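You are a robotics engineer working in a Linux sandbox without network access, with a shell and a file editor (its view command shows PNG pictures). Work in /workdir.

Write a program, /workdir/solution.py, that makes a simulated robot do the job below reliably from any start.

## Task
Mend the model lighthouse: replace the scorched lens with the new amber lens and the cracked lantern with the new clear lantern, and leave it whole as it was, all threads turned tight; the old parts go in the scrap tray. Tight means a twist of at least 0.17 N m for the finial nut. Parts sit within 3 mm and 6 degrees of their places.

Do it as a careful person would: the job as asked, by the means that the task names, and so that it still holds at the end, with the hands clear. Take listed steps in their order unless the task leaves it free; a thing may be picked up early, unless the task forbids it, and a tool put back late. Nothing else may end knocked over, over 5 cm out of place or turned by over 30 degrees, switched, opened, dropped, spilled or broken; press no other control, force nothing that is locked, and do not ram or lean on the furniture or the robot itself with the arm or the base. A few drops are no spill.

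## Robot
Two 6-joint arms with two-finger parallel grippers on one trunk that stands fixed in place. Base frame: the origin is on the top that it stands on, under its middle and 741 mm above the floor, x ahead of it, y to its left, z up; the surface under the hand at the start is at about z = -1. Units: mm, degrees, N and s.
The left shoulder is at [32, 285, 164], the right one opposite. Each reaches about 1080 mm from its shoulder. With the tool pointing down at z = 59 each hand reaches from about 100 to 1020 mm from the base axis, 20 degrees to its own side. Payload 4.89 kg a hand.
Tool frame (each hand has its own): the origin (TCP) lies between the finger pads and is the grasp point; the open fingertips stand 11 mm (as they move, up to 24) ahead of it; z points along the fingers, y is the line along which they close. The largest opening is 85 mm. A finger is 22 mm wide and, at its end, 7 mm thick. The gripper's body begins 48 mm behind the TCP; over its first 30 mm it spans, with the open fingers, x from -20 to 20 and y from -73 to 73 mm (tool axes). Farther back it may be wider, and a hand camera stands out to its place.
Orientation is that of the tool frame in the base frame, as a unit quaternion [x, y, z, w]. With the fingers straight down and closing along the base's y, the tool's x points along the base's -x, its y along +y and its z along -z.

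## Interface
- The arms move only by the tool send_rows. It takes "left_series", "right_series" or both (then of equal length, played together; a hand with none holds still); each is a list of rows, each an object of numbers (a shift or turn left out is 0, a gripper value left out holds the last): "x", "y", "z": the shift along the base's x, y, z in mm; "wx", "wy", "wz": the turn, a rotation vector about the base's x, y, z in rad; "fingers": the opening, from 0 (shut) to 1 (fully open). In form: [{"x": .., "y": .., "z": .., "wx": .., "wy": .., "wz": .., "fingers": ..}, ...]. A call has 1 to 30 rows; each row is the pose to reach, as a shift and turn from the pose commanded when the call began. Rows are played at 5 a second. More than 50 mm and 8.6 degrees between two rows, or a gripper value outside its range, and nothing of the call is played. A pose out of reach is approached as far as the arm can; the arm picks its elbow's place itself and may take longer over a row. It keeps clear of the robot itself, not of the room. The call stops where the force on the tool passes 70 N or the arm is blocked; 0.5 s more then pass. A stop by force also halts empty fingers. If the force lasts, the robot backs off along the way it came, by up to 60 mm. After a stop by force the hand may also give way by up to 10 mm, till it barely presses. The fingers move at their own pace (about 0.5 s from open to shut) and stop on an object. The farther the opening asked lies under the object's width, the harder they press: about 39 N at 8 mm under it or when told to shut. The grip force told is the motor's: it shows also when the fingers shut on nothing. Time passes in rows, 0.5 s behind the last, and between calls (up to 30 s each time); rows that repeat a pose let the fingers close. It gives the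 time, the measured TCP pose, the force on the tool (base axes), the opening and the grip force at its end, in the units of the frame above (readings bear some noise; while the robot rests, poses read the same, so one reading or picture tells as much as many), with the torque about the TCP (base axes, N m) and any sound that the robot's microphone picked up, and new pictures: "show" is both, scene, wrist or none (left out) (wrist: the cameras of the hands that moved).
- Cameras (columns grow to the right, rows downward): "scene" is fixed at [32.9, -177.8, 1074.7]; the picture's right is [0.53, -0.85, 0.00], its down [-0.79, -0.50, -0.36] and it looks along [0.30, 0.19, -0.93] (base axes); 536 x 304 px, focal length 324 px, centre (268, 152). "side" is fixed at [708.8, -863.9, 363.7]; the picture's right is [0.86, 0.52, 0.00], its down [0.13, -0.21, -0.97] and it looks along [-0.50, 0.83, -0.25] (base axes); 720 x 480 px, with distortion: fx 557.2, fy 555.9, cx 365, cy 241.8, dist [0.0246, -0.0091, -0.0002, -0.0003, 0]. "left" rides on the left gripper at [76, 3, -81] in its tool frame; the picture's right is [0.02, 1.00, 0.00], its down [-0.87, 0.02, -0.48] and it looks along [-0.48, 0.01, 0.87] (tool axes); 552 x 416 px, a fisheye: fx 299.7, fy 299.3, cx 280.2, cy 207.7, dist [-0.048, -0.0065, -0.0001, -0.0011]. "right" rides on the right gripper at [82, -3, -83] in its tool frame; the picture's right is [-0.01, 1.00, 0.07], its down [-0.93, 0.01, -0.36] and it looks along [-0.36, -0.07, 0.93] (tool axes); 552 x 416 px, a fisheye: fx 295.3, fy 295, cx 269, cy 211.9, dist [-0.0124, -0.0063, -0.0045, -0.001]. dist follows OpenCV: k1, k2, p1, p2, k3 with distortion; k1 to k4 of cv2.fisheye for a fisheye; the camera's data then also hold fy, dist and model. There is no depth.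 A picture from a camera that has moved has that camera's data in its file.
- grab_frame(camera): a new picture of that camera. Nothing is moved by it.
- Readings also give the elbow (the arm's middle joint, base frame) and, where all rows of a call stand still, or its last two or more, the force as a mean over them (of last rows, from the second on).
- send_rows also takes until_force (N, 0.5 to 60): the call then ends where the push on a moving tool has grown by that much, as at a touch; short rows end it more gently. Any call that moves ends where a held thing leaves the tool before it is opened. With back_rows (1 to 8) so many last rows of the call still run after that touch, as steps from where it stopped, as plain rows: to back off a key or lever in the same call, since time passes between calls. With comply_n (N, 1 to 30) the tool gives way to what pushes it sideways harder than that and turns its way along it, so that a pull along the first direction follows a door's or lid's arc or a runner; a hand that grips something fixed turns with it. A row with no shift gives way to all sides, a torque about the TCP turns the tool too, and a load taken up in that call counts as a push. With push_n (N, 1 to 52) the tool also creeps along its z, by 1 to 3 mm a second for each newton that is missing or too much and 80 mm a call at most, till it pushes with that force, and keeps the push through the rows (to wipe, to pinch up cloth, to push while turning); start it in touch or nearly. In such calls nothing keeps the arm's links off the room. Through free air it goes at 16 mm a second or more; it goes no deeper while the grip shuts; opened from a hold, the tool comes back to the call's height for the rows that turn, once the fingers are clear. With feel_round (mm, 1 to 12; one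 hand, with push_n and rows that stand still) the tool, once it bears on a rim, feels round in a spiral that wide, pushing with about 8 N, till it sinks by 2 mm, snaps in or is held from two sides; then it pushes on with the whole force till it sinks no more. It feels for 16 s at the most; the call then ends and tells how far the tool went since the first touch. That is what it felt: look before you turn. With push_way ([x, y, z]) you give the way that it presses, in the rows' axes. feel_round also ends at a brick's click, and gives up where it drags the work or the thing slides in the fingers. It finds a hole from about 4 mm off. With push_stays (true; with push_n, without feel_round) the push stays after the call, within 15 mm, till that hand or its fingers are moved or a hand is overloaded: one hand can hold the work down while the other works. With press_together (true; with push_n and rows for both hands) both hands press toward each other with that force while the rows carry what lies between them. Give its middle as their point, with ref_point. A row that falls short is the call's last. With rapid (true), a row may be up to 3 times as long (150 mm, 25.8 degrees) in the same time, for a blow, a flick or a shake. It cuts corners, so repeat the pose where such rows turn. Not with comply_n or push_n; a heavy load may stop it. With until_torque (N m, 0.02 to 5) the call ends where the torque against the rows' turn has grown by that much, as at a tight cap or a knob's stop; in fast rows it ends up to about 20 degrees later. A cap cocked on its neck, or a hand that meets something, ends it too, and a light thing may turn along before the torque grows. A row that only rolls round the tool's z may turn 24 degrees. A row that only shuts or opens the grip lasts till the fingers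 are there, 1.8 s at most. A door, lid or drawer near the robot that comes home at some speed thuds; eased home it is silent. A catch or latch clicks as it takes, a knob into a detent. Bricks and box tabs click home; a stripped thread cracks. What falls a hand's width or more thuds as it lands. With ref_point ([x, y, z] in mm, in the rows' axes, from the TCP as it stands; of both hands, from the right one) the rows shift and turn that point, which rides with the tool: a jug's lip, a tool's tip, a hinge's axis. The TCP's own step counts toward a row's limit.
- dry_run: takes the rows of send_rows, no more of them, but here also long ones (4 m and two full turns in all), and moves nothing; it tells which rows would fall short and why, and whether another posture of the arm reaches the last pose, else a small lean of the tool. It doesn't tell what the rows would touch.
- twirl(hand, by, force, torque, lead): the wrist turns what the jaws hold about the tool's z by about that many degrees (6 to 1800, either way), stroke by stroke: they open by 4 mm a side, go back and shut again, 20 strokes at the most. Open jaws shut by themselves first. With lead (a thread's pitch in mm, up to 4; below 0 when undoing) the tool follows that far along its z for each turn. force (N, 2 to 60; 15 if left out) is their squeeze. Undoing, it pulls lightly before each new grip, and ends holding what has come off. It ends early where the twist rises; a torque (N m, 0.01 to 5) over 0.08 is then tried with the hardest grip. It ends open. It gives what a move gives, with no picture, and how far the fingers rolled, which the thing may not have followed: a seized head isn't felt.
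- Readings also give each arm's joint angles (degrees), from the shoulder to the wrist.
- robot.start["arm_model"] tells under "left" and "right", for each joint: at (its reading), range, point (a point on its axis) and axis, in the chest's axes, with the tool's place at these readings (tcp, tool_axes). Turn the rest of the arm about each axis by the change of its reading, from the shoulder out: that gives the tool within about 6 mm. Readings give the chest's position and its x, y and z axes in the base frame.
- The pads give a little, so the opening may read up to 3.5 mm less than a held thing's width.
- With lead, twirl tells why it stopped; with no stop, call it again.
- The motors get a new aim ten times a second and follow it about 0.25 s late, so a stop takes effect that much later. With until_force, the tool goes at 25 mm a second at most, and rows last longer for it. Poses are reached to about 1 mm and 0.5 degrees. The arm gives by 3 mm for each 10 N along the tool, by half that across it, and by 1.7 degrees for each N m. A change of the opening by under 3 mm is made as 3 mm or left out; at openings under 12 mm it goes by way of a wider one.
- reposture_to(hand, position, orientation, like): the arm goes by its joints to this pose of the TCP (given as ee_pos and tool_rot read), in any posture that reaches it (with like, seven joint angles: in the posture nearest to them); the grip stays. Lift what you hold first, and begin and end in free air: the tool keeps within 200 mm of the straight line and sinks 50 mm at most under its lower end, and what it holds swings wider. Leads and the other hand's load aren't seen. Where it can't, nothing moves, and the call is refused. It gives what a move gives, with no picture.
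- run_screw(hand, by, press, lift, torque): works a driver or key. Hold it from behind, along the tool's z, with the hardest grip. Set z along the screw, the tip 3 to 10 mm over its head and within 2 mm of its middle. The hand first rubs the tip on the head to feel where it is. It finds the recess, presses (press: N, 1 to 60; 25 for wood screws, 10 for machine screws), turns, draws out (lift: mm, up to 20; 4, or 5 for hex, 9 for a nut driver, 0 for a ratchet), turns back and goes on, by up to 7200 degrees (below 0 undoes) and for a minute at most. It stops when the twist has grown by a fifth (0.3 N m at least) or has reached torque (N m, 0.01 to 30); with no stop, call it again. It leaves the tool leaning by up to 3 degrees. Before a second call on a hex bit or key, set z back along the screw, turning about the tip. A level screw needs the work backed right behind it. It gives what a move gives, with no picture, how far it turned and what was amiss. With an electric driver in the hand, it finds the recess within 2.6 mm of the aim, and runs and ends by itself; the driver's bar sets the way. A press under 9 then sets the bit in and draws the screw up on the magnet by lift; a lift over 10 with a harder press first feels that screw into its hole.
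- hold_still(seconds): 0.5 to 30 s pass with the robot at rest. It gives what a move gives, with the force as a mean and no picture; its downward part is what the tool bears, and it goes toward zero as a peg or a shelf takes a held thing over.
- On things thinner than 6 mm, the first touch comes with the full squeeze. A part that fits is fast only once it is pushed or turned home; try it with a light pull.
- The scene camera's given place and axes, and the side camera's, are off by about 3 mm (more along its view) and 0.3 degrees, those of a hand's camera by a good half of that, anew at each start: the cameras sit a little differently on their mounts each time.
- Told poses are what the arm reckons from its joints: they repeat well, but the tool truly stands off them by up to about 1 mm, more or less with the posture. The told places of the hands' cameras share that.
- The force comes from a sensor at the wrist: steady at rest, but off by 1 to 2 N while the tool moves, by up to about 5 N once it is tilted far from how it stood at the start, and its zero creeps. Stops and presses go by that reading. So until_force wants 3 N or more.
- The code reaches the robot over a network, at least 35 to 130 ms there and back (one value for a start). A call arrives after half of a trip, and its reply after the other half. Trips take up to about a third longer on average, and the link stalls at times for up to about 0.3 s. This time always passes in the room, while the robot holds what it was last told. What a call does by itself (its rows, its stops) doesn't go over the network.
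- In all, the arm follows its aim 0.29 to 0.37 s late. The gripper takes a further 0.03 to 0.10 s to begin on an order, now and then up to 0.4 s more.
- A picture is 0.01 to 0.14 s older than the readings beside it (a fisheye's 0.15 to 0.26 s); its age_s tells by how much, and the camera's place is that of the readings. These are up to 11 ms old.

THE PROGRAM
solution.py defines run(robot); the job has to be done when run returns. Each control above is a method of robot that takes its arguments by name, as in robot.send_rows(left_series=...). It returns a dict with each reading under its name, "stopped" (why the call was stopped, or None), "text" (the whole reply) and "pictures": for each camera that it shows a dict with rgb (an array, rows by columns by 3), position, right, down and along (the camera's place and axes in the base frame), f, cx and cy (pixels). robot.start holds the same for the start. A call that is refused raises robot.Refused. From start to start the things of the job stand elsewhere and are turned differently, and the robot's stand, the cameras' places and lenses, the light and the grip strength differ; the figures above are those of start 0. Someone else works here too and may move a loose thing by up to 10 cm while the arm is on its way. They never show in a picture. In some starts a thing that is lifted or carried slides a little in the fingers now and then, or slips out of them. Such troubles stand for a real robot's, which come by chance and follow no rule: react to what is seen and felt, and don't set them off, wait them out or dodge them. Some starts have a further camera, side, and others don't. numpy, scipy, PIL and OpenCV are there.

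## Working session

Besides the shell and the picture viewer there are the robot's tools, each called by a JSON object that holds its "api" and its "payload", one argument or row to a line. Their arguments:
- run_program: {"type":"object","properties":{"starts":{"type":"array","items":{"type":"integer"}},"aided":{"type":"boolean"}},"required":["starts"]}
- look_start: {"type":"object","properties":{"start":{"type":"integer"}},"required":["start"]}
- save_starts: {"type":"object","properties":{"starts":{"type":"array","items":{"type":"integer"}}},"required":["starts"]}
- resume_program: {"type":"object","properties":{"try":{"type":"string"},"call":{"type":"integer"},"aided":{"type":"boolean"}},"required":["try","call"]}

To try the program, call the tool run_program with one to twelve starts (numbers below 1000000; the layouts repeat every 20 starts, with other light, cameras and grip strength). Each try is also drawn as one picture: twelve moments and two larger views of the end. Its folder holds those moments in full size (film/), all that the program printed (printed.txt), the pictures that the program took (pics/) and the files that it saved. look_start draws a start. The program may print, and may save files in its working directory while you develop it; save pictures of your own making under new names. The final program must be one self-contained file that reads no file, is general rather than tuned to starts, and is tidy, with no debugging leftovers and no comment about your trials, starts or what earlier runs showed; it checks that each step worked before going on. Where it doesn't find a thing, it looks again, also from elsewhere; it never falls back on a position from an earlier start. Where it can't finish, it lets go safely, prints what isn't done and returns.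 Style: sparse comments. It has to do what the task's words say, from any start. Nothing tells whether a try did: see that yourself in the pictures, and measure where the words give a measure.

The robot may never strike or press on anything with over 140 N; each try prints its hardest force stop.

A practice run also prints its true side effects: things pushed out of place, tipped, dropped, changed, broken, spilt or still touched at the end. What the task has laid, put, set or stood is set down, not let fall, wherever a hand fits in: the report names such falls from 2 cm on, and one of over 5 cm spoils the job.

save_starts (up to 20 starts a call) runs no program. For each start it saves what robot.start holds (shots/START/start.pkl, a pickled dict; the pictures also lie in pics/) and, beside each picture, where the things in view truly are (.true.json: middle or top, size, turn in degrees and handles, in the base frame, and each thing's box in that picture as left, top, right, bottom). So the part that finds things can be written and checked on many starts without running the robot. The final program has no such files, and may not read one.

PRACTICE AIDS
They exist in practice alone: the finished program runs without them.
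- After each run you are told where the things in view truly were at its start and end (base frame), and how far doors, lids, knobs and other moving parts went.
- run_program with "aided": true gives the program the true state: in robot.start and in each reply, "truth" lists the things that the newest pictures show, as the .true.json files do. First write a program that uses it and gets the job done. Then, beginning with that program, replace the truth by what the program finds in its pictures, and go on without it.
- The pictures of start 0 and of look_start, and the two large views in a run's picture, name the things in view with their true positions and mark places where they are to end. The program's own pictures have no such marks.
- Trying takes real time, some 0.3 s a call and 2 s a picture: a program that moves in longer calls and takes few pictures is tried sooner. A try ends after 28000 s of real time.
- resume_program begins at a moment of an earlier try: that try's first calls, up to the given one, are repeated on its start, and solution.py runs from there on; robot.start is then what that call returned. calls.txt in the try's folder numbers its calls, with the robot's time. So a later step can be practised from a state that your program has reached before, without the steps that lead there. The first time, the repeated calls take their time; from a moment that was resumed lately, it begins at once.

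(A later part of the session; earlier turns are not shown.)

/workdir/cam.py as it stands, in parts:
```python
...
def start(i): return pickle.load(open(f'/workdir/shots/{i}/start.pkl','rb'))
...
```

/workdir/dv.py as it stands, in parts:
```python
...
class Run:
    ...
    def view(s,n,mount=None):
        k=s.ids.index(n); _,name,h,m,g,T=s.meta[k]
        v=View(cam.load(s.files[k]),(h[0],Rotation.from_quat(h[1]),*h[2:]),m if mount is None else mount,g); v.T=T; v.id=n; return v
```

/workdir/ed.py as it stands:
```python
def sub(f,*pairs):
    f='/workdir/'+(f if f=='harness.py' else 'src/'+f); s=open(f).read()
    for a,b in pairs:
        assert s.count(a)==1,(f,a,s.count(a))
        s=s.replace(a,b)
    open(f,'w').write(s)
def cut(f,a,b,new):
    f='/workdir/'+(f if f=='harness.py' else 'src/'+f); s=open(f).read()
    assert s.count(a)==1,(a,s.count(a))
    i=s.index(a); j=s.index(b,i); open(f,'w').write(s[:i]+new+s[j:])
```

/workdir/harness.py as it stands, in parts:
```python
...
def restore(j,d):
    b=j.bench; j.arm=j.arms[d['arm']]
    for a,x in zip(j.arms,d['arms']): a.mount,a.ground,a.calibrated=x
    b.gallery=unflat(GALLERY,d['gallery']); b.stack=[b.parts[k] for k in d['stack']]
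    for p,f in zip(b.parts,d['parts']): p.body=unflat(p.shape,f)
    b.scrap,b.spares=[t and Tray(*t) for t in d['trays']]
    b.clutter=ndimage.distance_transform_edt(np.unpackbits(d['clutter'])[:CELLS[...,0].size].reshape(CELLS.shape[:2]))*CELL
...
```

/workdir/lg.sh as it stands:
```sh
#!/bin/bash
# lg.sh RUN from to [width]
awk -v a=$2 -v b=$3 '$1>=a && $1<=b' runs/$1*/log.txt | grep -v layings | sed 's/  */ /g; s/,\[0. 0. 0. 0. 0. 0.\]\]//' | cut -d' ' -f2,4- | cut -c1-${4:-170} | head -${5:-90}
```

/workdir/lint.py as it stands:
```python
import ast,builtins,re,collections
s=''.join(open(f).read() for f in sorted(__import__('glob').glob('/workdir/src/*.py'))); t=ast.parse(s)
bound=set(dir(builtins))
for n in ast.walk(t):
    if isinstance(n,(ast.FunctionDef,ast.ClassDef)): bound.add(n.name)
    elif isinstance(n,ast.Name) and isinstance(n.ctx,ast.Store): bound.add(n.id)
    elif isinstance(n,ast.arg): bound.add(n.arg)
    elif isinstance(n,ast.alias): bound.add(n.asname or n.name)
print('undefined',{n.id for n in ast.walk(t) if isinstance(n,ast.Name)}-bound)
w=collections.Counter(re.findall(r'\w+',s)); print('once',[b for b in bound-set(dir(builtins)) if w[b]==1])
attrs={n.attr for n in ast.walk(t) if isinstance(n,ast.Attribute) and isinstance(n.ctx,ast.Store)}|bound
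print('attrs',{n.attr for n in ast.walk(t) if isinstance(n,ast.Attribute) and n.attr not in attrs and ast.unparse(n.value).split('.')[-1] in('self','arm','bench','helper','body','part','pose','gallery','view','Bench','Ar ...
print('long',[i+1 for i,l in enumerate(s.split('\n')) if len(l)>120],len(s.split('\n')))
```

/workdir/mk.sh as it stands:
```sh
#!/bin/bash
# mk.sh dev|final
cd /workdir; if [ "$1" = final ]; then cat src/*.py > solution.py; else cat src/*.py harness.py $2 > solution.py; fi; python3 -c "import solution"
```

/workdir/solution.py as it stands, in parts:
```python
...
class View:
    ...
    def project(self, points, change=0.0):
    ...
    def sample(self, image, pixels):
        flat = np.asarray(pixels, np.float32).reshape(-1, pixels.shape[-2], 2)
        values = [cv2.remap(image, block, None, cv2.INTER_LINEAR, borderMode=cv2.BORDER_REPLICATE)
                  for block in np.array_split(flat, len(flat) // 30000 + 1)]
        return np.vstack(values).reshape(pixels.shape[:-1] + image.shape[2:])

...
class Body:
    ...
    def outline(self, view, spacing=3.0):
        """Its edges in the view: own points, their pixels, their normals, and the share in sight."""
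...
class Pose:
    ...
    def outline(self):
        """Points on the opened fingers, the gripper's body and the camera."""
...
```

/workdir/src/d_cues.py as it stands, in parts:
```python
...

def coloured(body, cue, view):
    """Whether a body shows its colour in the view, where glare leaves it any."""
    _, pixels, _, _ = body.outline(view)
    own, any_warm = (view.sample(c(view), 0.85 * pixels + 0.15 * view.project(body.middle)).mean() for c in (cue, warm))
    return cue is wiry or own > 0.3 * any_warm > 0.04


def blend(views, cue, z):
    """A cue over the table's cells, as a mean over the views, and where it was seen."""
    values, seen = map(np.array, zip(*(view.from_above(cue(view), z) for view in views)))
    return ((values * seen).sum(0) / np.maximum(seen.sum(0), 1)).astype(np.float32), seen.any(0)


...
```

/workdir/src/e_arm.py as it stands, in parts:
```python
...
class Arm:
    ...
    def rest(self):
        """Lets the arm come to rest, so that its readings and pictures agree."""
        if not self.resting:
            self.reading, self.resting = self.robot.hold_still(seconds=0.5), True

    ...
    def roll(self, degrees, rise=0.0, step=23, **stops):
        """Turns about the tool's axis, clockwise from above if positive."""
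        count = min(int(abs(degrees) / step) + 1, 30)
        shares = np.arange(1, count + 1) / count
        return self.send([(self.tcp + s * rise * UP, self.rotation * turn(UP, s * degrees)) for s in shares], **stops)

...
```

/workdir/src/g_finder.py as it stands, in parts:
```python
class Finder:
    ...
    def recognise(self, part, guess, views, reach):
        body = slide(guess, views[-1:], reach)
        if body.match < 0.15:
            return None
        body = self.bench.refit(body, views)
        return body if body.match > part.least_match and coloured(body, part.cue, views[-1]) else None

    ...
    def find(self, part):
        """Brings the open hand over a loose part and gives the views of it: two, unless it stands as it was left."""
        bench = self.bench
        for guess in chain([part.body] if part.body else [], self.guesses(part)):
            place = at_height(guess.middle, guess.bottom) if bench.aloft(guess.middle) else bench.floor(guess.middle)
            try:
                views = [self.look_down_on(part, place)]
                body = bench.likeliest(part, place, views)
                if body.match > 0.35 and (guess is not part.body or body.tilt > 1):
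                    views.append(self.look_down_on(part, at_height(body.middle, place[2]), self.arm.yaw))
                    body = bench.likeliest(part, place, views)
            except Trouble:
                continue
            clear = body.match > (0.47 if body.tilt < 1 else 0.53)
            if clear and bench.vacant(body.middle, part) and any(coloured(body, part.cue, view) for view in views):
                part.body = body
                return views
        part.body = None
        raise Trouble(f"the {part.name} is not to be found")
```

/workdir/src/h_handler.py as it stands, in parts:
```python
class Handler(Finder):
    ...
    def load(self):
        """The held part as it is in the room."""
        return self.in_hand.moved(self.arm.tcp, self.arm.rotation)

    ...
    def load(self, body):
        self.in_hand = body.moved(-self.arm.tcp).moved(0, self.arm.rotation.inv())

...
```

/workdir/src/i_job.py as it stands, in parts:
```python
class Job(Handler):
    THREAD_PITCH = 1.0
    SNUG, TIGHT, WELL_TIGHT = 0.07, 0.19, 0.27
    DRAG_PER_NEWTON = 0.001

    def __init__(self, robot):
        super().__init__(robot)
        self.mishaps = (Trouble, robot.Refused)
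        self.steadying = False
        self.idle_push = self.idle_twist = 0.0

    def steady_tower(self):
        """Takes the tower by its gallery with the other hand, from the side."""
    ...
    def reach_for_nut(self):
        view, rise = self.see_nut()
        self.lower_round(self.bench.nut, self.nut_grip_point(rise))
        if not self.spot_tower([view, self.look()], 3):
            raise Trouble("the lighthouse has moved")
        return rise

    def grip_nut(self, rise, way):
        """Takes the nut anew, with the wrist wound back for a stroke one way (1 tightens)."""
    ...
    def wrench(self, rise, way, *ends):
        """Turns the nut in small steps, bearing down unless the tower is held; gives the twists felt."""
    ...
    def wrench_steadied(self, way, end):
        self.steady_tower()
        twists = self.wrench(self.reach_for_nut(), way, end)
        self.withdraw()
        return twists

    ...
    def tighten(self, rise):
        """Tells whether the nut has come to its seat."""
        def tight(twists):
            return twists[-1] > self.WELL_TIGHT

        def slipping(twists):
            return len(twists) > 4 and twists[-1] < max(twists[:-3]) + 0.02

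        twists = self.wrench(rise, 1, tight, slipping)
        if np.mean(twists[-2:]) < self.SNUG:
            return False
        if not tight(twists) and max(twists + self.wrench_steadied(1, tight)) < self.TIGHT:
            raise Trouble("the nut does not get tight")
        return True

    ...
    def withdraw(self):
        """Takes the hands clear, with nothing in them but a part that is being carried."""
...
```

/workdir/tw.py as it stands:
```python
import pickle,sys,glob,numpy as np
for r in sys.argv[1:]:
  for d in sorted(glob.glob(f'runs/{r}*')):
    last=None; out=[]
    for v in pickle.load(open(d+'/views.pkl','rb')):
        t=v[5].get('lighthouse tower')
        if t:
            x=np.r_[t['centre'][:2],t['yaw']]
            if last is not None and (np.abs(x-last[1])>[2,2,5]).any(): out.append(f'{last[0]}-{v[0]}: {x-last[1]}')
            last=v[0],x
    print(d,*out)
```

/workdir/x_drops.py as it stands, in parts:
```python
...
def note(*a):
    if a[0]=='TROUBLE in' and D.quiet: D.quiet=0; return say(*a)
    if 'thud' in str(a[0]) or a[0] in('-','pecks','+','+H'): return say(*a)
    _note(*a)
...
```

{"api": "resume_program", "payload": {
  "try": "061_start94",
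  "call": 277,
  "aided": true
}}

```text
start 94: the program ran to its end; ended at 447 s after 79 calls; force stops 0; side effects: none; picture: runs/062_start94/film.png
truly, at the start (base frame, mm): lighthouse tower middle [339.0, 92.0, 68.0], turned -80.0 degrees; amber lens middle [281.0, 314.0, 6.0], turned -127.0 degrees; clear lantern middle [285.0, 237.0, 12.0], turned 105.0 degrees; lantern roof middle [338.0, 91.0, 125.0], turned -80.0 degrees; finial nut middle [338.0, 91.0, 147.0], turned -80.0 degrees; cracked lantern middle [338.0, 91.0, 98.0], turned -80.0 degrees; scrap tray top [265.0, -112.0, -6.0], turned -52.0 degrees; washing-up liquid middle [586.0, -159.0, 103.0], turned -12.0 degrees; book middle [547.0, 263.0, 113.0], turned -57.0 degrees; red t-shirt middle [382.0, 519.0, 31.0], its own corners (two of the hem, then the upper outer ends) [[376.0, 592.0, -4.0], [399.0, 508.0, -4.0], [280.0, 494.0, -5.0], [459.0, 579.0, -5.0]], the middle of its top edge [317.0, 440.0, -2.0], 16% lying open; shirt basket middle [373.0, 522.0, 19.0], turned -175.0 degrees; scrap tray middle [265.0, -112.0, 2.0], turned -52.0 degrees
truly, at the end (base frame, mm): lighthouse tower middle [339.0, 92.0, 68.0], turned -78.0 degrees; amber lens middle [281.0, 314.0, 6.0], turned -127.0 degrees; clear lantern middle [285.0, 237.0, 12.0], turned 105.0 degrees; lantern roof middle [455.0, 25.0, 0.0], turned -77.0 degrees; finial nut middle [392.0, -32.0, 2.0], turned 122.0 degrees; scorched lens middle [257.0, -67.0, 6.0], turned -61.0 degrees; cracked lantern middle [300.0, -124.0, 12.0], turned -101.0 degrees; scrap tray top [266.0, -111.0, -6.0], turned -52.0 degrees; scrap tray middle [266.0, -111.0, 2.0], turned -52.0 degrees; washing-up liquid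 middle [586.0, -159.0, 103.0], turned -12.0 degrees; spares tray middle [290.0, 270.0, -4.0], turned -98.0 degrees; polishing cloth middle [427.0, -402.0, 8.0], its own corners [[507.0, -415.0, -9.0], [517.0, -340.0, 2.0], [318.0, -411.0, -9.0], [409.0, -519.0, -9.0]], 29% lying open; record care case middle [484.0, -338.0, -160.0], turned -83.0 degrees; book middle [547.0, 263.0, 113.0], turned -57.0 degrees
[4]  lies [301.0, -18.0, 2.0] 0 seen t0 m0.74
[10] TROUBLE in lower_round : the fingers met something beside the scorched lens
[17]  lies [301.0, -18.0, 2.0] 0 seen t0 m0.78
[27] TROUBLE in pick_up : the scorched lens has moved
[43]  lies [301.0, -18.0, 2.0] 0 seen t0 m0.84
[49]  lies [301.0, -18.0, 2.0] 0 seen t0 m0.82
[79] put the scorched lens in the scrap tray -> None
[79] scorched lens@79 [257.0, -67.0, 6.0] z[-6.0, 18.0] yaw-61.0 tilt0
cpu 3
```

{"api": "resume_program", "payload": {
  "try": "044_start55",
  "call": 135,
  "aided": true
}}

```text
start 55: the program ran to its end; ended at 300 s after 96 calls; force stops 0; side effects: none; picture: runs/063_start55/film.png
truly, at the start (base frame, mm): lighthouse tower middle [187.0, 42.0, 78.0], turned -68.0 degrees; amber lens middle [303.0, 280.0, 13.0], turned 21.0 degrees; clear lantern middle [338.0, 180.0, 19.0], turned 147.0 degrees; lantern roof middle [187.0, 41.0, 138.0], turned -68.0 degrees; finial nut middle [187.0, 41.0, 160.0], turned -68.0 degrees; cracked lantern middle [187.0, 41.0, 109.0], turned -68.0 degrees; scrap tray top [429.0, -172.0, 0.0], turned -84.0 degrees; cleaner bottle middle [650.0, -67.0, 122.0], turned 147.0 degrees; red t-shirt middle [430.0, 495.0, 37.0], its own corners (two of the hem, then the upper outer ends) [[423.0, 569.0, 2.0], [447.0, 485.0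, 2.0], [328.0, 470.0, 1.0], [506.0, 557.0, 1.0]], the middle of its top edge [366.0, 416.0, 5.0], 16% lying open; shirt basket middle [420.0, 498.0, 25.0], turned -174.0 degrees; scrap tray middle [429.0, -172.0, 9.0], turned -84.0 degrees; spares tray middle [330.0, 241.0, 2.0], turned -78.0 degrees
truly, at the end (base frame, mm): lighthouse tower middle [187.0, 42.0, 78.0], turned -68.0 degrees; amber lens middle [303.0, 280.0, 13.0], turned 21.0 degrees; clear lantern middle [338.0, 180.0, 19.0], turned 147.0 degrees; lantern roof middle [187.0, 42.0, 138.0], turned -71.0 degrees; finial nut middle [317.0, 69.0, 8.0], turned 127.0 degrees; cracked lantern middle [186.0, 41.0, 109.0], turned -68.0 degrees; scrap tray top [429.0, -172.0, 0.0], turned -84.0 degrees; spares tray middle [330.0, 241.0, 2.0], turned -78.0 degrees; scrap tray middle [429.0, -172.0, 9.0], turned -84.0 degrees; cleaner bottle middle [650.0, -67.0, 122.0], turned 147.0 degrees; red t-shirt middle [430.0, 495.0, 37.0], its own corners (two of the hem, then the upper outer ends) [[423.0, 569.0, 2.0], [447.0, 485.0, 2.0], [328.0, 470.0, 1.0], [506.0, 557.0, 1.0]], the middle of its top edge [366.0, 416.0, 5.0], 16% lying open; shirt basket middle [420.0, 498.0, 25.0], turned -174.0 degrees
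[4]  lies [395.0, 69.0, 7.0] 141 seen t141 m0.88
[8]  lies [395.0, 69.0, 7.0] 141 seen t141 m0.86
[39]  lies [317.0, 69.0, 9.0] 90 seen t91 m0.89
[45]  lies [317.0, 69.0, 9.0] 90 seen t91 m0.82
[74]  lies [316.0, 68.0, 8.0] 0 seen t0 m0.92
[96] take off the finial nut -> None
[96] finial nut@96 [317.0, 69.0, 8.0] z[-4.0, 20.0] yaw127.0 tilt0
cpu 9
```

```bash
cd /workdir; ./lg.sh 062_start94 17 28 170 | grep -v "  fit \|   slide" | head -40; ./lg.sh 062_start94 49 56 170 | grep "handiest\|>" | head
```

```text
17 <- look_down_on V17
17 likeliest [scorched lens,[301.41 -18.27 -7.6 ],[V17]] -> B([300.84 -18.56 -7.72] s0.933 t0.0 m0.78) scorched lens@17 [301.0, -18.0, 2.0] z[-10.0, 14.0] yaw-80.0 tilt0
17 !! lies [301.0, -18.0, 2.0] 0 seen t0 m0.78
17 coloured . -> True
17 <- find [V17]
17 handiest . scorched lens 
18 <- handiest P([300.84 -18.56 20.61] y23 p0 w23 c20)
18 travel [300.84 -18.56 150.61] 22.57 0 
19 > r 4 [301.1, -18.4, 231.9] j7 -10.2 F [0.1, 0.1, -0.1] Tz -0.01 w 39.3 g 0.0 
20 > r 4 [301.0, -19.1, 232.6] j7 20.2 F [0.1, -0.1, -0.1] Tz -0.01 w 39.3 g 0.1 
21 > r 3 [300.6, -18.4, 150.3] j7 19.8 F [0.1, -0.2, 0.5] Tz 0.01 w 39.3 g 0.1 
22 > r 21 {'until_force': 6} [301.0, -18.0, 47.2] j7 19.6 F [0.4, 0.2, 0.4] Tz 0.03 w 35.9 g 0.1 
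24 recognise scorched lens B([300.84 -18.56 -7.72] s0.933 t0.0 m0.78) [V17,V24] 5 
24 slide [V24] -> B([300.35 -18.3 -7.72] s0.933 t0.0 m0.64)
24 fit [V17,V24] -> [B([300.83 -18.24 -8.3 ] s0.933 t0.0 m0.81)
24 coloured . -> True
24 <- recognise B([300.83 -18.24 -8.3 ] s0.933 t0.0 m0.81)
24 lower_round scorched lens [300.83 -18.24 20.02] 0 
25 > r 7 {'until_force': 5} [300.6, -18.4, 20.3] j7 19.6 F [0.2, 0.2, 0.5] Tz 0.02 w 35.9 g 0.1 
27 recognise scorched lens B([300.83 -18.24 -8.3 ] s0.933 t0.0 m0.81) [V17,V24,V27] 5 
27 slide [V27] -> B([300.99 -18.07 -8.3 ] s0.933 t0.0 m0.54)
27 fit [V17,V24,V27] -> [B([301.09 -18.08 -8.95] s0.932 t0.0 m0.75)
27 coloured . -> False
27 !! TROUBLE in pick_up : the scorched lens has moved
27 recover 
27 withdraw 
28 > r 23 [300.4, -18.7, 250.7] j7 19.6 F [0.5, -0.1, -0.3] Tz 0.0 w 35.9 g 0.1 
28 discard scorched lens 
28 employ . 
28 take scorched lens 
28 pick_up scorched lens 
28 find scorched lens 
49 likeliest [scorched lens,[298.33 -18.81 -7.6 ],[V43,V49]] -> B([301.42 -17.92 -8.47] s0.933 t0.0 m0.82) scorched lens@49 [301.0, -18.0, 2.0] z[-10.0, 14.0] yaw-80.0 ti
49 coloured . -> True
49 handiest . scorched lens 
50 <- handiest P([301.42 -17.92 19.86] y52 p0 w23 c21)
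51 > r 4 [300.8, -18.3, 232.3] j7 -120.1 F [-0.1, 0.2, -0.4] Tz 0.0 w 39.3 g 0.1 
52 > r 14 [301.3, -18.0, 232.1] j7 -10.1 F [0.4, 0.2, -0.2] Tz 0.02 w 39.3 g 0.0 
53 > r 3 [301.3, -18.1, 149.6] j7 -10.2 F [0.2, 0.1, 0.9] Tz 0.01 w 39.3 g 0.1 
54 > r 21 {'until_force': 6} [301.8, -17.8, 47.2] j7 -10.2 F [0.0, 0.1, -0.1] Tz 0.01 w 35.9 g 0.1 
56 slide [V56] -> B([300.95 -18.39 -8.47] s0.933 t0.0 m0.62)
56 fit [V43,V49,V56] -> [B([301.35 -17.9 -8.94] s0.932 t0.0 m0.83)
```

```bash
cd /workdir && python3 - <<'E'
from ed import *
cut('d_cues.py','def coloured(','def blend(','''def coloured(body, cue, views):
    """Whether a body shows its colour in one of the views, where glare leaves it any."""
    def share(of, view):
        return view.sample(of(view), 0.85 * body.outline(view)[1] + 0.15 * view.project(body.middle)).mean()

    views = [view for view in views if len(body.outline(view)[1])]
    return cue is wiry or any(share(cue, view) > 0.3 * share(warm, view) > 0.04 for view in views)


''')
sub('g_finder.py',('coloured(body, part.cue, views[-1])','coloured(body, part.cue, views)'),('any(coloured(body, part.cue, view) for view in views)','coloured(body, part.cue, views)'))
E
./mk.sh final; python3 lint.py; grep -n "#" solution.py; grep -n "print\|open(" solution.py
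```

```text
undefined set()
once []
attrs {'setter'}
long [] 1631
347:# Cues: how much each pixel looks like a thing, with colours taken against the table's.
1171:        self.bench.bad_grasps.append(pose)  # until it has worked
1317:        # A touch beside the hole tells how far the part really is from the camera.
1492:                # A nut that has caught at the start of the thread is run in before it is undone.
1628:            print(f"Stopped: {mishap}. Not done: {'; '.join(name for name, *_ in steps[index:])}.")
1630:    print("The lighthouse is mended.")
```

```bash
cd /workdir && for r in runs/0{48,60,61}_*; do echo -n "$(basename $r):$(grep -B3 '!! +' $r/log.txt | grep -m1 -o '> [lr]') "; done; echo; cat > x_undo.py <<'E'

CASES=['060_start84','048_start60','060_start85','060_start88']
def _run(robot):
    for r in CASES:
        v=pickle.load(open(f'/workdir/runs/{r}/views.pkl','rb'))[-1]
        if np.linalg.norm(v[2][0]-robot.start[v[1]+'_ee_pos'])<0.3: break
    job=Job(robot); restore(job,pickle.load(open(f'/workdir/runs/{r}/states.pkl','rb'))[-1][3])
    arm=job.arm; job.steady_tower(); job.grip_nut(job.reach_for_nut(),-1); T=[]; y=arm.yaw
    for k in range(14):
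        arm.roll(-2); T.append('%.0f:%.2f'%(arm.yaw-y,job.idle_twist-arm.twist))
    note(r,arm.name,*T); note(job.wrench(0,1,lambda t:t[-1]>0.27)); job.withdraw()
E
./mk.sh dev x_undo.py; tail -1 runs/060_start84/calls.txt runs/048_start60/calls.txt runs/060_start85/calls.txt 2>/dev/null || for r in 060_start84 048_start60 060_start85; do tail -n1 runs/$r/calls.txt | cut -c1-100; done
```

```text
048_start60:> l 048_start62:> r 048_start63:> r 048_start64:> l 048_start65:> r 048_start66:> r 048_start67:> r 048_start69: 048_start78:> r 048_start79:> r 060_start81:> r 060_start82:> r 060_start84:> l 060_start85:> r 060_start86:> r 060_start87:> r 060_start88:> r 060_start89:> r 060_start90:> r 060_start91:> r 061_start92: 061_start93: 061_start94: 061_start95: 061_start96: 061_start97: 061_start98: 061_start99: 
552 690.6 s grab_frame
605 805.3 s grab_frame
499 576.2 s grab_frame
```

{"api": "resume_program", "payload": {
  "try": "060_start84",
  "call": 552,
  "aided": true
}}

```text
start 84: the program ran to its end; ended at 775 s after 64 calls; force stops 0; side effects: none; picture: runs/064_start84/film.png
truly, at the start (base frame, mm): lighthouse tower middle [330.0, -138.0, 82.0], turned -81.0 degrees; amber lens middle [280.0, 131.0, 14.0], turned 128.0 degrees; clear lantern middle [272.0, 54.0, 20.0], turned 24.0 degrees; lantern roof middle [330.0, -139.0, 143.0], turned -81.0 degrees; finial nut middle [330.0, -139.0, 166.0], turned -81.0 degrees; cracked lantern middle [330.0, -139.0, 114.0], turned -81.0 degrees; scrap tray top [235.0, -377.0, 2.0], turned -88.0 degrees; small spray bottle middle [552.0, -33.0, 110.0], turned -141.0 degrees; polishing cloth middle [330.0, -568.0, 16.0], its own corners [[408.0, -591.0, -1.0], [428.0, -517.0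, 10.0], [222.0, -562.0, -1.0], [298.0, -681.0, -1.0]], 29% lying open
truly, at the end (base frame, mm): lighthouse tower middle [333.0, -139.0, 82.0], turned -81.0 degrees; amber lens middle [333.0, -140.0, 115.0], turned 127.0 degrees; clear lantern middle [333.0, -140.0, 114.0], turned 22.0 degrees; lantern roof middle [333.0, -140.0, 143.0], turned -89.0 degrees; finial nut middle [332.0, -140.0, 165.0], turned 177.0 degrees; scorched lens middle [252.0, -329.0, 14.0], turned -34.0 degrees; cracked lantern middle [253.0, -403.0, 20.0], turned -122.0 degrees; scrap tray top [235.0, -377.0, 2.0], turned -88.0 degrees
[36] 060_start84 left 1:0.26 4:0.08 5:0.16 8:0.19 10:0.14 12:0.01 14:-0.01 16:0.03 18:0.09 19:0.09 21:0.06 24:0.04 26:0.04 28:0.01
[52] +H g79 7 9 15 10 28
[52] [np.float64(0.068), np.float64(0.08800000000000001), np.float64(0.148), np.float64(0.098), np.float64(0.27799999999999997)]
cpu 1
```

{"api": "resume_program", "payload": {
  "try": "060_start85",
  "call": 499,
  "aided": true
}}

```text
start 85: the program ran to its end; ended at 657 s after 64 calls; force stops 0; side effects: none; picture: runs/065_start85/film.png
truly, at the start (base frame, mm): lighthouse tower middle [345.0, -16.0, 75.0], turned -93.0 degrees; amber lens middle [354.0, 281.0, 8.0], turned 106.0 degrees; clear lantern middle [382.0, 171.0, 14.0], turned -127.0 degrees; lantern roof middle [344.0, -16.0, 137.0], turned -93.0 degrees; finial nut middle [344.0, -16.0, 159.0], turned -93.0 degrees; cracked lantern middle [344.0, -16.0, 107.0], turned -93.0 degrees; scrap tray top [400.0, -222.0, -5.0], turned -96.0 degrees; small spray bottle middle [567.0, 278.0, 104.0], turned -21.0 degrees; scrap tray middle [400.0, -222.0, 4.0], turned -96.0 degrees; red t-shirt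 middle [474.0, 482.0, 32.0], its own corners (two of the hem, then the upper outer ends) [[473.0, 556.0, -3.0], [491.0, 471.0, -3.0], [371.0, 464.0, -4.0], [555.0, 538.0, -4.0]], the middle of its top edge [404.0, 408.0, 0.0], 16% lying open; spares tray middle [366.0, 229.0, -3.0], turned -91.0 degrees
truly, at the end (base frame, mm): lighthouse tower middle [346.0, -16.0, 75.0], turned -93.0 degrees; amber lens middle [345.0, -17.0, 108.0], turned 105.0 degrees; clear lantern middle [345.0, -16.0, 107.0], turned -128.0 degrees; lantern roof middle [345.0, -16.0, 136.0], turned -85.0 degrees; finial nut middle [345.0, -16.0, 159.0], turned 110.0 degrees; scorched lens middle [417.0, -265.0, 8.0], turned -84.0 degrees; cracked lantern middle [422.0, -193.0, 14.0], turned -150.0 degrees; scrap tray top [400.0, -222.0, -5.0], turned -96.0 degrees
[35] 060_start85 right 1:0.21 3:0.12 5:0.18 7:0.20 9:0.06 12:0.15 14:0.01 16:0.10 18:0.05 20:-0.05 22:0.05 24:0.00 26:-0.05 28:-0.02
[52] +H g47 7 11 12 24 21 17 39
[52] [np.float64(0.06799999999999999), np.float64(0.108), np.float64(0.118), np.float64(0.23800000000000002), np.float64(0.20800000000000002), np.float64(0.168), np.float64(0.388)]
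cpu 1
```

```bash
cd /workdir; ./lg.sh 065_start85 20 52 170 | grep "> r" | cut -c1-110
```

```text
20 > r 1 [345.2, -16.1, 174.9] j7 168.0 F [0.7, 0.2, -0.3] Tz 0.0 w 41.2 g 0.1 
21 > r 1 [345.1, -16.1, 175.1] j7 167.9 F [0.3, -0.5, 1.0] Tz -0.03 w 25.6 g 47.1 
22 > r 1 [345.2, -16.1, 175.1] j7 166.8 F [0.4, 0.0, 0.9] Tz -0.21 w 25.6 g 46.9 
23 > r 1 [345.3, -16.1, 175.1] j7 164.6 F [0.3, 0.6, -0.1] Tz -0.12 w 25.6 g 46.9 
24 > r 1 [345.3, -16.1, 175.1] j7 162.6 F [1.7, 0.8, -0.3] Tz -0.18 w 25.6 g 46.7 
25 > r 1 [345.3, -16.2, 175.1] j7 160.5 F [-0.4, -0.4, -0.3] Tz -0.2 w 25.6 g 46.9 
26 > r 1 [345.2, -16.1, 175.1] j7 158.5 F [-1.1, 0.5, 0.2] Tz -0.06 w 25.6 g 46.4 
27 > r 1 [345.2, -16.1, 175.1] j7 156.3 F [-0.5, -0.1, 2.2] Tz -0.15 w 25.6 g 47.2 
28 > r 1 [345.1, -16.1, 175.1] j7 154.3 F [0.2, 0.9, 0.0] Tz -0.01 w 25.6 g 46.6 
29 > r 1 [345.1, -16.1, 175.1] j7 152.3 F [1.2, -0.4, -0.1] Tz -0.1 w 25.6 g 47.0 
30 > r 1 [345.1, -16.1, 175.1] j7 150.2 F [-1.3, -0.5, 1.7] Tz -0.05 w 25.6 g 46.4 
31 > r 1 [345.2, -16.1, 175.1] j7 148.2 F [-0.2, 0.5, -0.6] Tz 0.05 w 25.6 g 47.4 
32 > r 1 [345.1, -16.1, 175.2] j7 146.5 F [-0.3, -0.8, 0.8] Tz -0.05 w 25.6 g 46.4 
33 > r 1 [345.1, -16.1, 175.2] j7 144.3 F [1.3, 0.6, -0.2] Tz 0.0 w 25.6 g 46.9 
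34 > r 1 [345.1, -16.0, 175.2] j7 142.3 F [0.2, 0.5, -0.3] Tz 0.05 w 25.6 g 47.0 
35 > r 1 [345.1, -16.0, 175.2] j7 140.1 F [0.0, -0.1, -0.1] Tz 0.02 w 25.6 g 46.5 
36 > r 1 [345.1, -16.0, 175.1] j7 140.1 F [0.1, -0.2, 0.2] Tz 0.0 w 37.6 g 0.1 
40 > r 14 [345.1, -16.0, 175.5] j7 -168.1 F [0.4, 0.1, -0.6] Tz -0.01 w 37.6 g 0.1 
42 > r 1 [345.1, -16.1, 175.6] j7 -167.9 F [0.2, 0.0, -0.2] Tz -0.01 w 25.6 g 46.9 
43 > r 1 [345.1, -16.0, 175.6] j7 -167.9 F [-0.3, -0.5, 2.0] Tz 0.04 w 25.6 g 47.0 
44 > r 1 [345.2, -16.1, 175.6] j7 -162.9 F [0.4, -0.5, 3.7] Tz 0.06 w 25.6 g 47.3 
45 > r 1 [345.2, -16.1, 175.6] j7 -158.0 F [0.8, 0.1, 1.8] Tz 0.1 w 25.6 g 47.4 
46 > r 1 [345.2, -16.1, 175.6] j7 -153.0 F [-0.9, -0.8, 4.8] Tz 0.11 w 25.6 g 46.2 
47 > r 1 [345.2, -16.1, 175.6] j7 -148.3 F [0.3, 0.9, 1.8] Tz 0.23 w 25.6 g 47.4 
48 > r 1 [345.2, -16.2, 175.6] j7 -145.2 F [0.0, -1.0, 4.6] Tz 0.2 w 25.6 g 46.5 
49 > r 1 [345.1, -16.2, 175.6] j7 -142.6 F [0.5, -0.4, 5.2] Tz 0.16 w 25.6 g 46.9 
50 > r 1 [345.1, -16.2, 175.5] j7 -137.6 F [0.0, -0.9, 4.3] Tz 0.38 w 25.6 g 46.1 
51 > r 1 [345.0, -16.3, 175.5] j7 -137.3 F [1.1, 0.5, -0.4] Tz 0.37 w 25.6 g 46.3 
52 > r 1 [345.1, -16.2, 175.5] j7 -137.3 F [0.8, -0.6, 0.7] Tz 0.14 w 25.6 g 46.9 
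```

```bash
cd /workdir && cat > x_undo.py <<'E'

CASES=['060_start84','048_start60','060_start85','060_start88']
def _run(robot):
    for r in CASES:
        v=pickle.load(open(f'/workdir/runs/{r}/views.pkl','rb'))[-1]
        if np.linalg.norm(v[2][0]-robot.start[v[1]+'_ee_pos'])<0.3: break
    job=Job(robot); restore(job,pickle.load(open(f'/workdir/runs/{r}/states.pkl','rb'))[-1][3])
    arm=job.arm; job.steady_tower(); job.grip_nut(job.reach_for_nut(),-1); y=arm.yaw
    for k in [-5]*6+[5]*7:
        arm.roll(k); T=[arm.twist]
        for _ in range(5): arm.resting=False; arm.rest(); T.append(arm.twist)
        note('%.0f'%(arm.yaw-y),np.array(T))
    job.withdraw()
E
./mk.sh dev x_undo.py
```

```text
(no output)
```

{"api": "resume_program", "payload": {
  "try": "060_start85",
  "call": 499
}}

```text
start 85: the program ran to its end; ended at 587 s after 7 calls; force stops 0; side effects: lh finial is still touched; picture: runs/066_start85/film.png
truly, at the start (base frame, mm): lighthouse tower middle [345.0, -16.0, 75.0], turned -93.0 degrees; amber lens middle [354.0, 281.0, 8.0], turned 106.0 degrees; clear lantern middle [382.0, 171.0, 14.0], turned -127.0 degrees; lantern roof middle [344.0, -16.0, 137.0], turned -93.0 degrees; finial nut middle [344.0, -16.0, 159.0], turned -93.0 degrees; cracked lantern middle [344.0, -16.0, 107.0], turned -93.0 degrees; scrap tray top [400.0, -222.0, -5.0], turned -96.0 degrees; small spray bottle middle [567.0, 278.0, 104.0], turned -21.0 degrees; scrap tray middle [400.0, -222.0, 4.0], turned -96.0 degrees; red t-shirt middle [474.0, 482.0, 32.0], its own corners (two of the hem, then the upper outer ends) [[473.0, 556.0, -3.0], [491.0, 471.0, -3.0], [371.0, 464.0, -4.0], [555.0, 538.0, -4.0]], the middle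 of its top edge [404.0, 408.0, 0.0], 16% lying open; spares tray middle [366.0, 229.0, -3.0], turned -91.0 degrees
truly, at the end (base frame, mm): lighthouse tower middle [345.0, -15.0, 75.0], turned -93.0 degrees; amber lens middle [344.0, -16.0, 108.0], turned 105.0 degrees; clear lantern middle [344.0, -15.0, 107.0], turned -129.0 degrees; lantern roof middle [344.0, -15.0, 136.0], turned -86.0 degrees; finial nut middle [344.0, -15.0, 159.0], turned 112.0 degrees; scorched lens middle [417.0, -265.0, 8.0], turned -84.0 degrees; cracked lantern middle [422.0, -193.0, 14.0], turned -150.0 degrees; scrap tray top [400.0, -222.0, -5.0], turned -96.0 degrees; scrap tray middle [400.0, -222.0, 4.0], turned -96.0 degrees; spares tray middle [366.0, 229.0, -3.0], turned -91.0 degrees; polishing cloth middle [460.0, -440.0, 9.0], its own corners [[539.0, -458.0, -8.0], [554.0, -383.0, 4.0], [351.0, -441.0, -8.0], [435.0, -556.0, -8.0]], 29% lying open; small spray bottle middle [567.0, 278.0, 104.0], turned -21.0 degrees; record care case middle [549.0, -386.0, -157.0], turned -88.0 degrees
[7] TROUBLE in steady_tower : the left arm did not get to [ 397. -149.  101.]
[7] nut(job.reach_for_nut(),-1); y=arm.yaw
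                 ~~~~~~~~~~~~~~~~^^
  File "solution.py", line 1676, in g
    try: r=f(*a,**k)
           ~^^^^^^^^
  File "solution.py", line 1355, in steady_tower
    helper.go(grip.tcp, grip.yaw, grip.pitch, **GENTLY)
    ~~~~~~~~~^^^^^^^^^^^^^^^^^^^^^^^^^^^^^^^^^^^^^^^^^^
  File "solution.py", line 581, in go
    raise Trouble(f"the {self.name} arm did not get to {np.round(position)}")
<run_path>.Trouble: the left arm did not get to [ 397. -149.  101.]

cpu 0
```

```bash
cd /workdir && sed -i "s/^CASES=.*/CASES=['060_start85']/" x_undo.py && ./mk.sh dev x_undo.py
```

```text
(no output)
```

{"api": "resume_program", "payload": {
  "try": "060_start85",
  "call": 499,
  "aided": true
}}

```text
start 85: the program ran to its end; ended at 705 s after 110 calls; force stops 0; side effects: none; picture: runs/067_start85/film.png
truly, at the start (base frame, mm): lighthouse tower middle [345.0, -16.0, 75.0], turned -93.0 degrees; amber lens middle [354.0, 281.0, 8.0], turned 106.0 degrees; clear lantern middle [382.0, 171.0, 14.0], turned -127.0 degrees; lantern roof middle [344.0, -16.0, 137.0], turned -93.0 degrees; finial nut middle [344.0, -16.0, 159.0], turned -93.0 degrees; cracked lantern middle [344.0, -16.0, 107.0], turned -93.0 degrees; scrap tray top [400.0, -222.0, -5.0], turned -96.0 degrees; small spray bottle middle [567.0, 278.0, 104.0], turned -21.0 degrees; scrap tray middle [400.0, -222.0, 4.0], turned -96.0 degrees; red t-shirt middle [474.0, 482.0, 32.0], its own corners (two of the hem, then the upper outer ends) [[473.0, 556.0, -3.0], [491.0, 471.0, -3.0], [371.0, 464.0, -4.0], [555.0, 538.0, -4.0]], the middle of its top edge [404.0, 408.0, 0.0], 16% lying open; spares tray middle [366.0, 229.0, -3.0], turned -91.0 degrees
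truly, at the end (base frame, mm): lighthouse tower middle [345.0, -16.0, 75.0], turned -93.0 degrees; amber lens middle [345.0, -17.0, 108.0], turned 105.0 degrees; clear lantern middle [345.0, -16.0, 107.0], turned -128.0 degrees; lantern roof middle [344.0, -16.0, 136.0], turned -85.0 degrees; finial nut middle [345.0, -16.0, 159.0], turned 107.0 degrees; scorched lens middle [417.0, -265.0, 8.0], turned -84.0 degrees; cracked lantern middle [422.0, -193.0, 14.0], turned -150.0 degrees; scrap tray top [400.0, -222.0, -5.0], turned -96.0 degrees
[27] 5 [-0.23 -0.08 -0.22 -0.09 -0.01 -0.11]
[33] 10 [-0.16 -0.04  0.12 -0.12  0.08  0.03]
[39] 15 [-0.12  0.03  0.08 -0.04 -0.01 -0.08]
[45] 20 [-0.07  0.    0.05  0.02  0.02  0.04]
[51] 25 [-0.01  0.05 -0.05 -0.04  0.03 -0.03]
[57] 30 [-0.02  0.01  0.03 -0.03  0.    0.03]
[63] 25 [ 0.06 -0.02  0.03  0.04  0.01  0.02]
[69] 20 [ 0.01 -0.01  0.08  0.06 -0.01  0.05]
[75] 15 [ 0.13  0.11  0.01 -0.05  0.12  0.09]
[81] 10 [ 0.11  0.08  0.15 -0.03  0.04 -0.03]
[87] 5 [0.26 0.21 0.27 0.13 0.07 0.11]
[93] 0 [0.18 0.33 0.22 0.22 0.24 0.05]
[99] -5 [0.38 0.32 0.25 0.13 0.2  0.12]
cpu 1
```

```bash
cd /workdir && python3 - <<'E'
from ed import *
sub('i_job.py',('''        def tight(twists):
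            return twists[-1] > self.WELL_TIGHT
''','''        def tight(twists, enough=self.WELL_TIGHT):
            return np.convolve(twists, [0.5, 0.5]).max() > enough
'''),('max(twists + self.wrench_steadied(1, tight)) < self.TIGHT','not tight(twists + self.wrench_steadied(1, tight), self.TIGHT)'),
('0.07, 0.19, 0.27','0.07, 0.19, 0.26'))
E
./mk.sh final; python3 lint.py; python3 tw.py $(ls runs | grep -E '^0(27|39|43|48|60|61)_') 2>&1 | grep ": \[" | cut -c1-200; sed -n '/^class Job/,$p' solution.py | sed -n 60,150p
```

```text
undefined set()
once []
attrs {'setter'}
long [] 1631
runs/027_start34 49-111: [ 1.  0. 15.]
runs/027_start35 50-112: [3. 1. 9.]
runs/027_start37 49-103: [ -2.   0. 208.]
runs/027_start41 49-114: [ 1.  1. 23.]
runs/039_start35 502-517: [  0.  -1. -21.]
runs/039_start41 67-75: [-3.  5.  2.] 75-83: [ 5. -4.  3.] 98-105: [0. 0. 6.] 105-115: [0. 0. 7.] 115-127: [0. 0. 7.] 462-481: [ -1.   1. -12.]
runs/043_start54 495-502: [ 0. -1.  8.]
runs/043_start56 549-556: [0. 0. 8.]
runs/048_start78 487-505: [  1.  -1. -12.]
runs/048_start79 482-491: [0. 0. 6.]
runs/061_start93 809-826: [ 0.  0. -7.]
runs/061_start99 781-800: [  0.   0. -13.]
    def reach_for_nut(self):
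        view, rise = self.see_nut()
        self.lower_round(self.bench.nut, self.nut_grip_point(rise))
        if not self.spot_tower([view, self.look()], 3):
            raise Trouble("the lighthouse has moved")
        return rise

    def grip_nut(self, rise, way):
        """Takes the nut anew, with the wrist wound back for a stroke one way (1 tightens)."""
        arm, nut = self.arm, self.bench.nut
        if arm.squeeze > 8:
            self.let_go(self.load if self.held else self.gripped_nut())
            self.spot_tower([arm.look()], 5)
        self.held = None
        tcp = self.nut_grip_point(rise)
        if abs(arm.angles[1]) > 1 or apart(arm.tcp, tcp) > 3:
            arm.go(tcp)
        arm.roll(self.stroke_left(-way), rise=tcp[2] - arm.tcp[2])
        if abs(arm.tcp[2] - tcp[2]) > 1.5:
            arm.go(tcp)
        arm.settle(tcp, pointing(arm.yaw), 0.7)
        self.idle_push, self.idle_twist = arm.push, arm.twist
        self.shut_on(nut, self.bench.width(nut))

    def stroke_left(self, way):
        return self.arm.yaw - self.arm.middle_yaw(self.arm.tcp) + way * Arm.WRIST_RANGE

    def spin(self, rise, way):
        """Runs the nut along its thread for one stroke; gives how high it should then stand and whether it bound."""
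        self.grip_nut(rise, way)
        arm, begun = self.arm, self.arm.yaw
        bound = arm.roll(self.stroke_left(way), step=12 if way > 0 else 18, push_n=10, until_torque=self.SNUG)
        bound = bound or way * (arm.twist - self.idle_twist) > self.SNUG
        arm.press(self.idle_push)
        return rise + (arm.yaw - begun) / 360 * self.THREAD_PITCH, bound

    def wrench(self, rise, way, *ends):
        """Turns the nut in small steps, bearing down unless the tower is held; gives the twists felt."""
        arm, twists = self.arm, []
        self.grip_nut(rise, way)
        push = 2 if self.steadying else np.clip(0.45 * arm.squeeze, 15, 30)
        arm.press(self.idle_push + push)
        while len(twists) < (20 if self.steadying else 10) and not (twists and any(end(twists) for end in ends)):
            arm.roll(way * (3 if way > 0 and twists and twists[-1] > 0.2 else 5))
            twists.append(way * (arm.twist - self.idle_twist) - self.DRAG_PER_NEWTON * push)
        arm.press(self.idle_push + 2)
        return twists

    def wrench_steadied(self, way, end):
        self.steady_tower()
        twists = self.wrench(self.reach_for_nut(), way, end)
        self.withdraw()
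        return twists

    def loosen(self, rise):
        def loose(twists):
            return len(twists) > 2 and max(twists[-2:]) < 0.05

        def slipping(twists):
            return len(twists) > 3 and twists[-1] > 0.85 * max(twists)

        if self.wrench(rise, -1, loose, slipping)[-1] > self.SNUG:
            if self.wrench_steadied(-1, loose)[-1] > self.SNUG:
                raise Trouble("the nut does not come loose")
            self.reach_for_nut()

    def tighten(self, rise):
        """Tells whether the nut has come to its seat."""
        def tight(twists, enough=self.WELL_TIGHT):
            return np.convolve(twists, [0.5, 0.5]).max() > enough

        def slipping(twists):
            return len(twists) > 4 and twists[-1] < max(twists[:-3]) + 0.02

        twists = self.wrench(rise, 1, tight, slipping)
        if np.mean(twists[-2:]) < self.SNUG:
            return False
        if not tight(twists) and not tight(twists + self.wrench_steadied(1, tight), self.TIGHT):
            raise Trouble("the nut does not get tight")
        return True

    def comes_free(self):
        """Tries the gripped nut with a light pull."""
        start = self.arm.tcp[2]
        for _ in range(8):
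            if self.arm.push < self.idle_push - 1.5:
                return False
            if self.arm.tcp[2] > start + 3:
                return True
            self.arm.shift(1.0 * UP)
        return False
```

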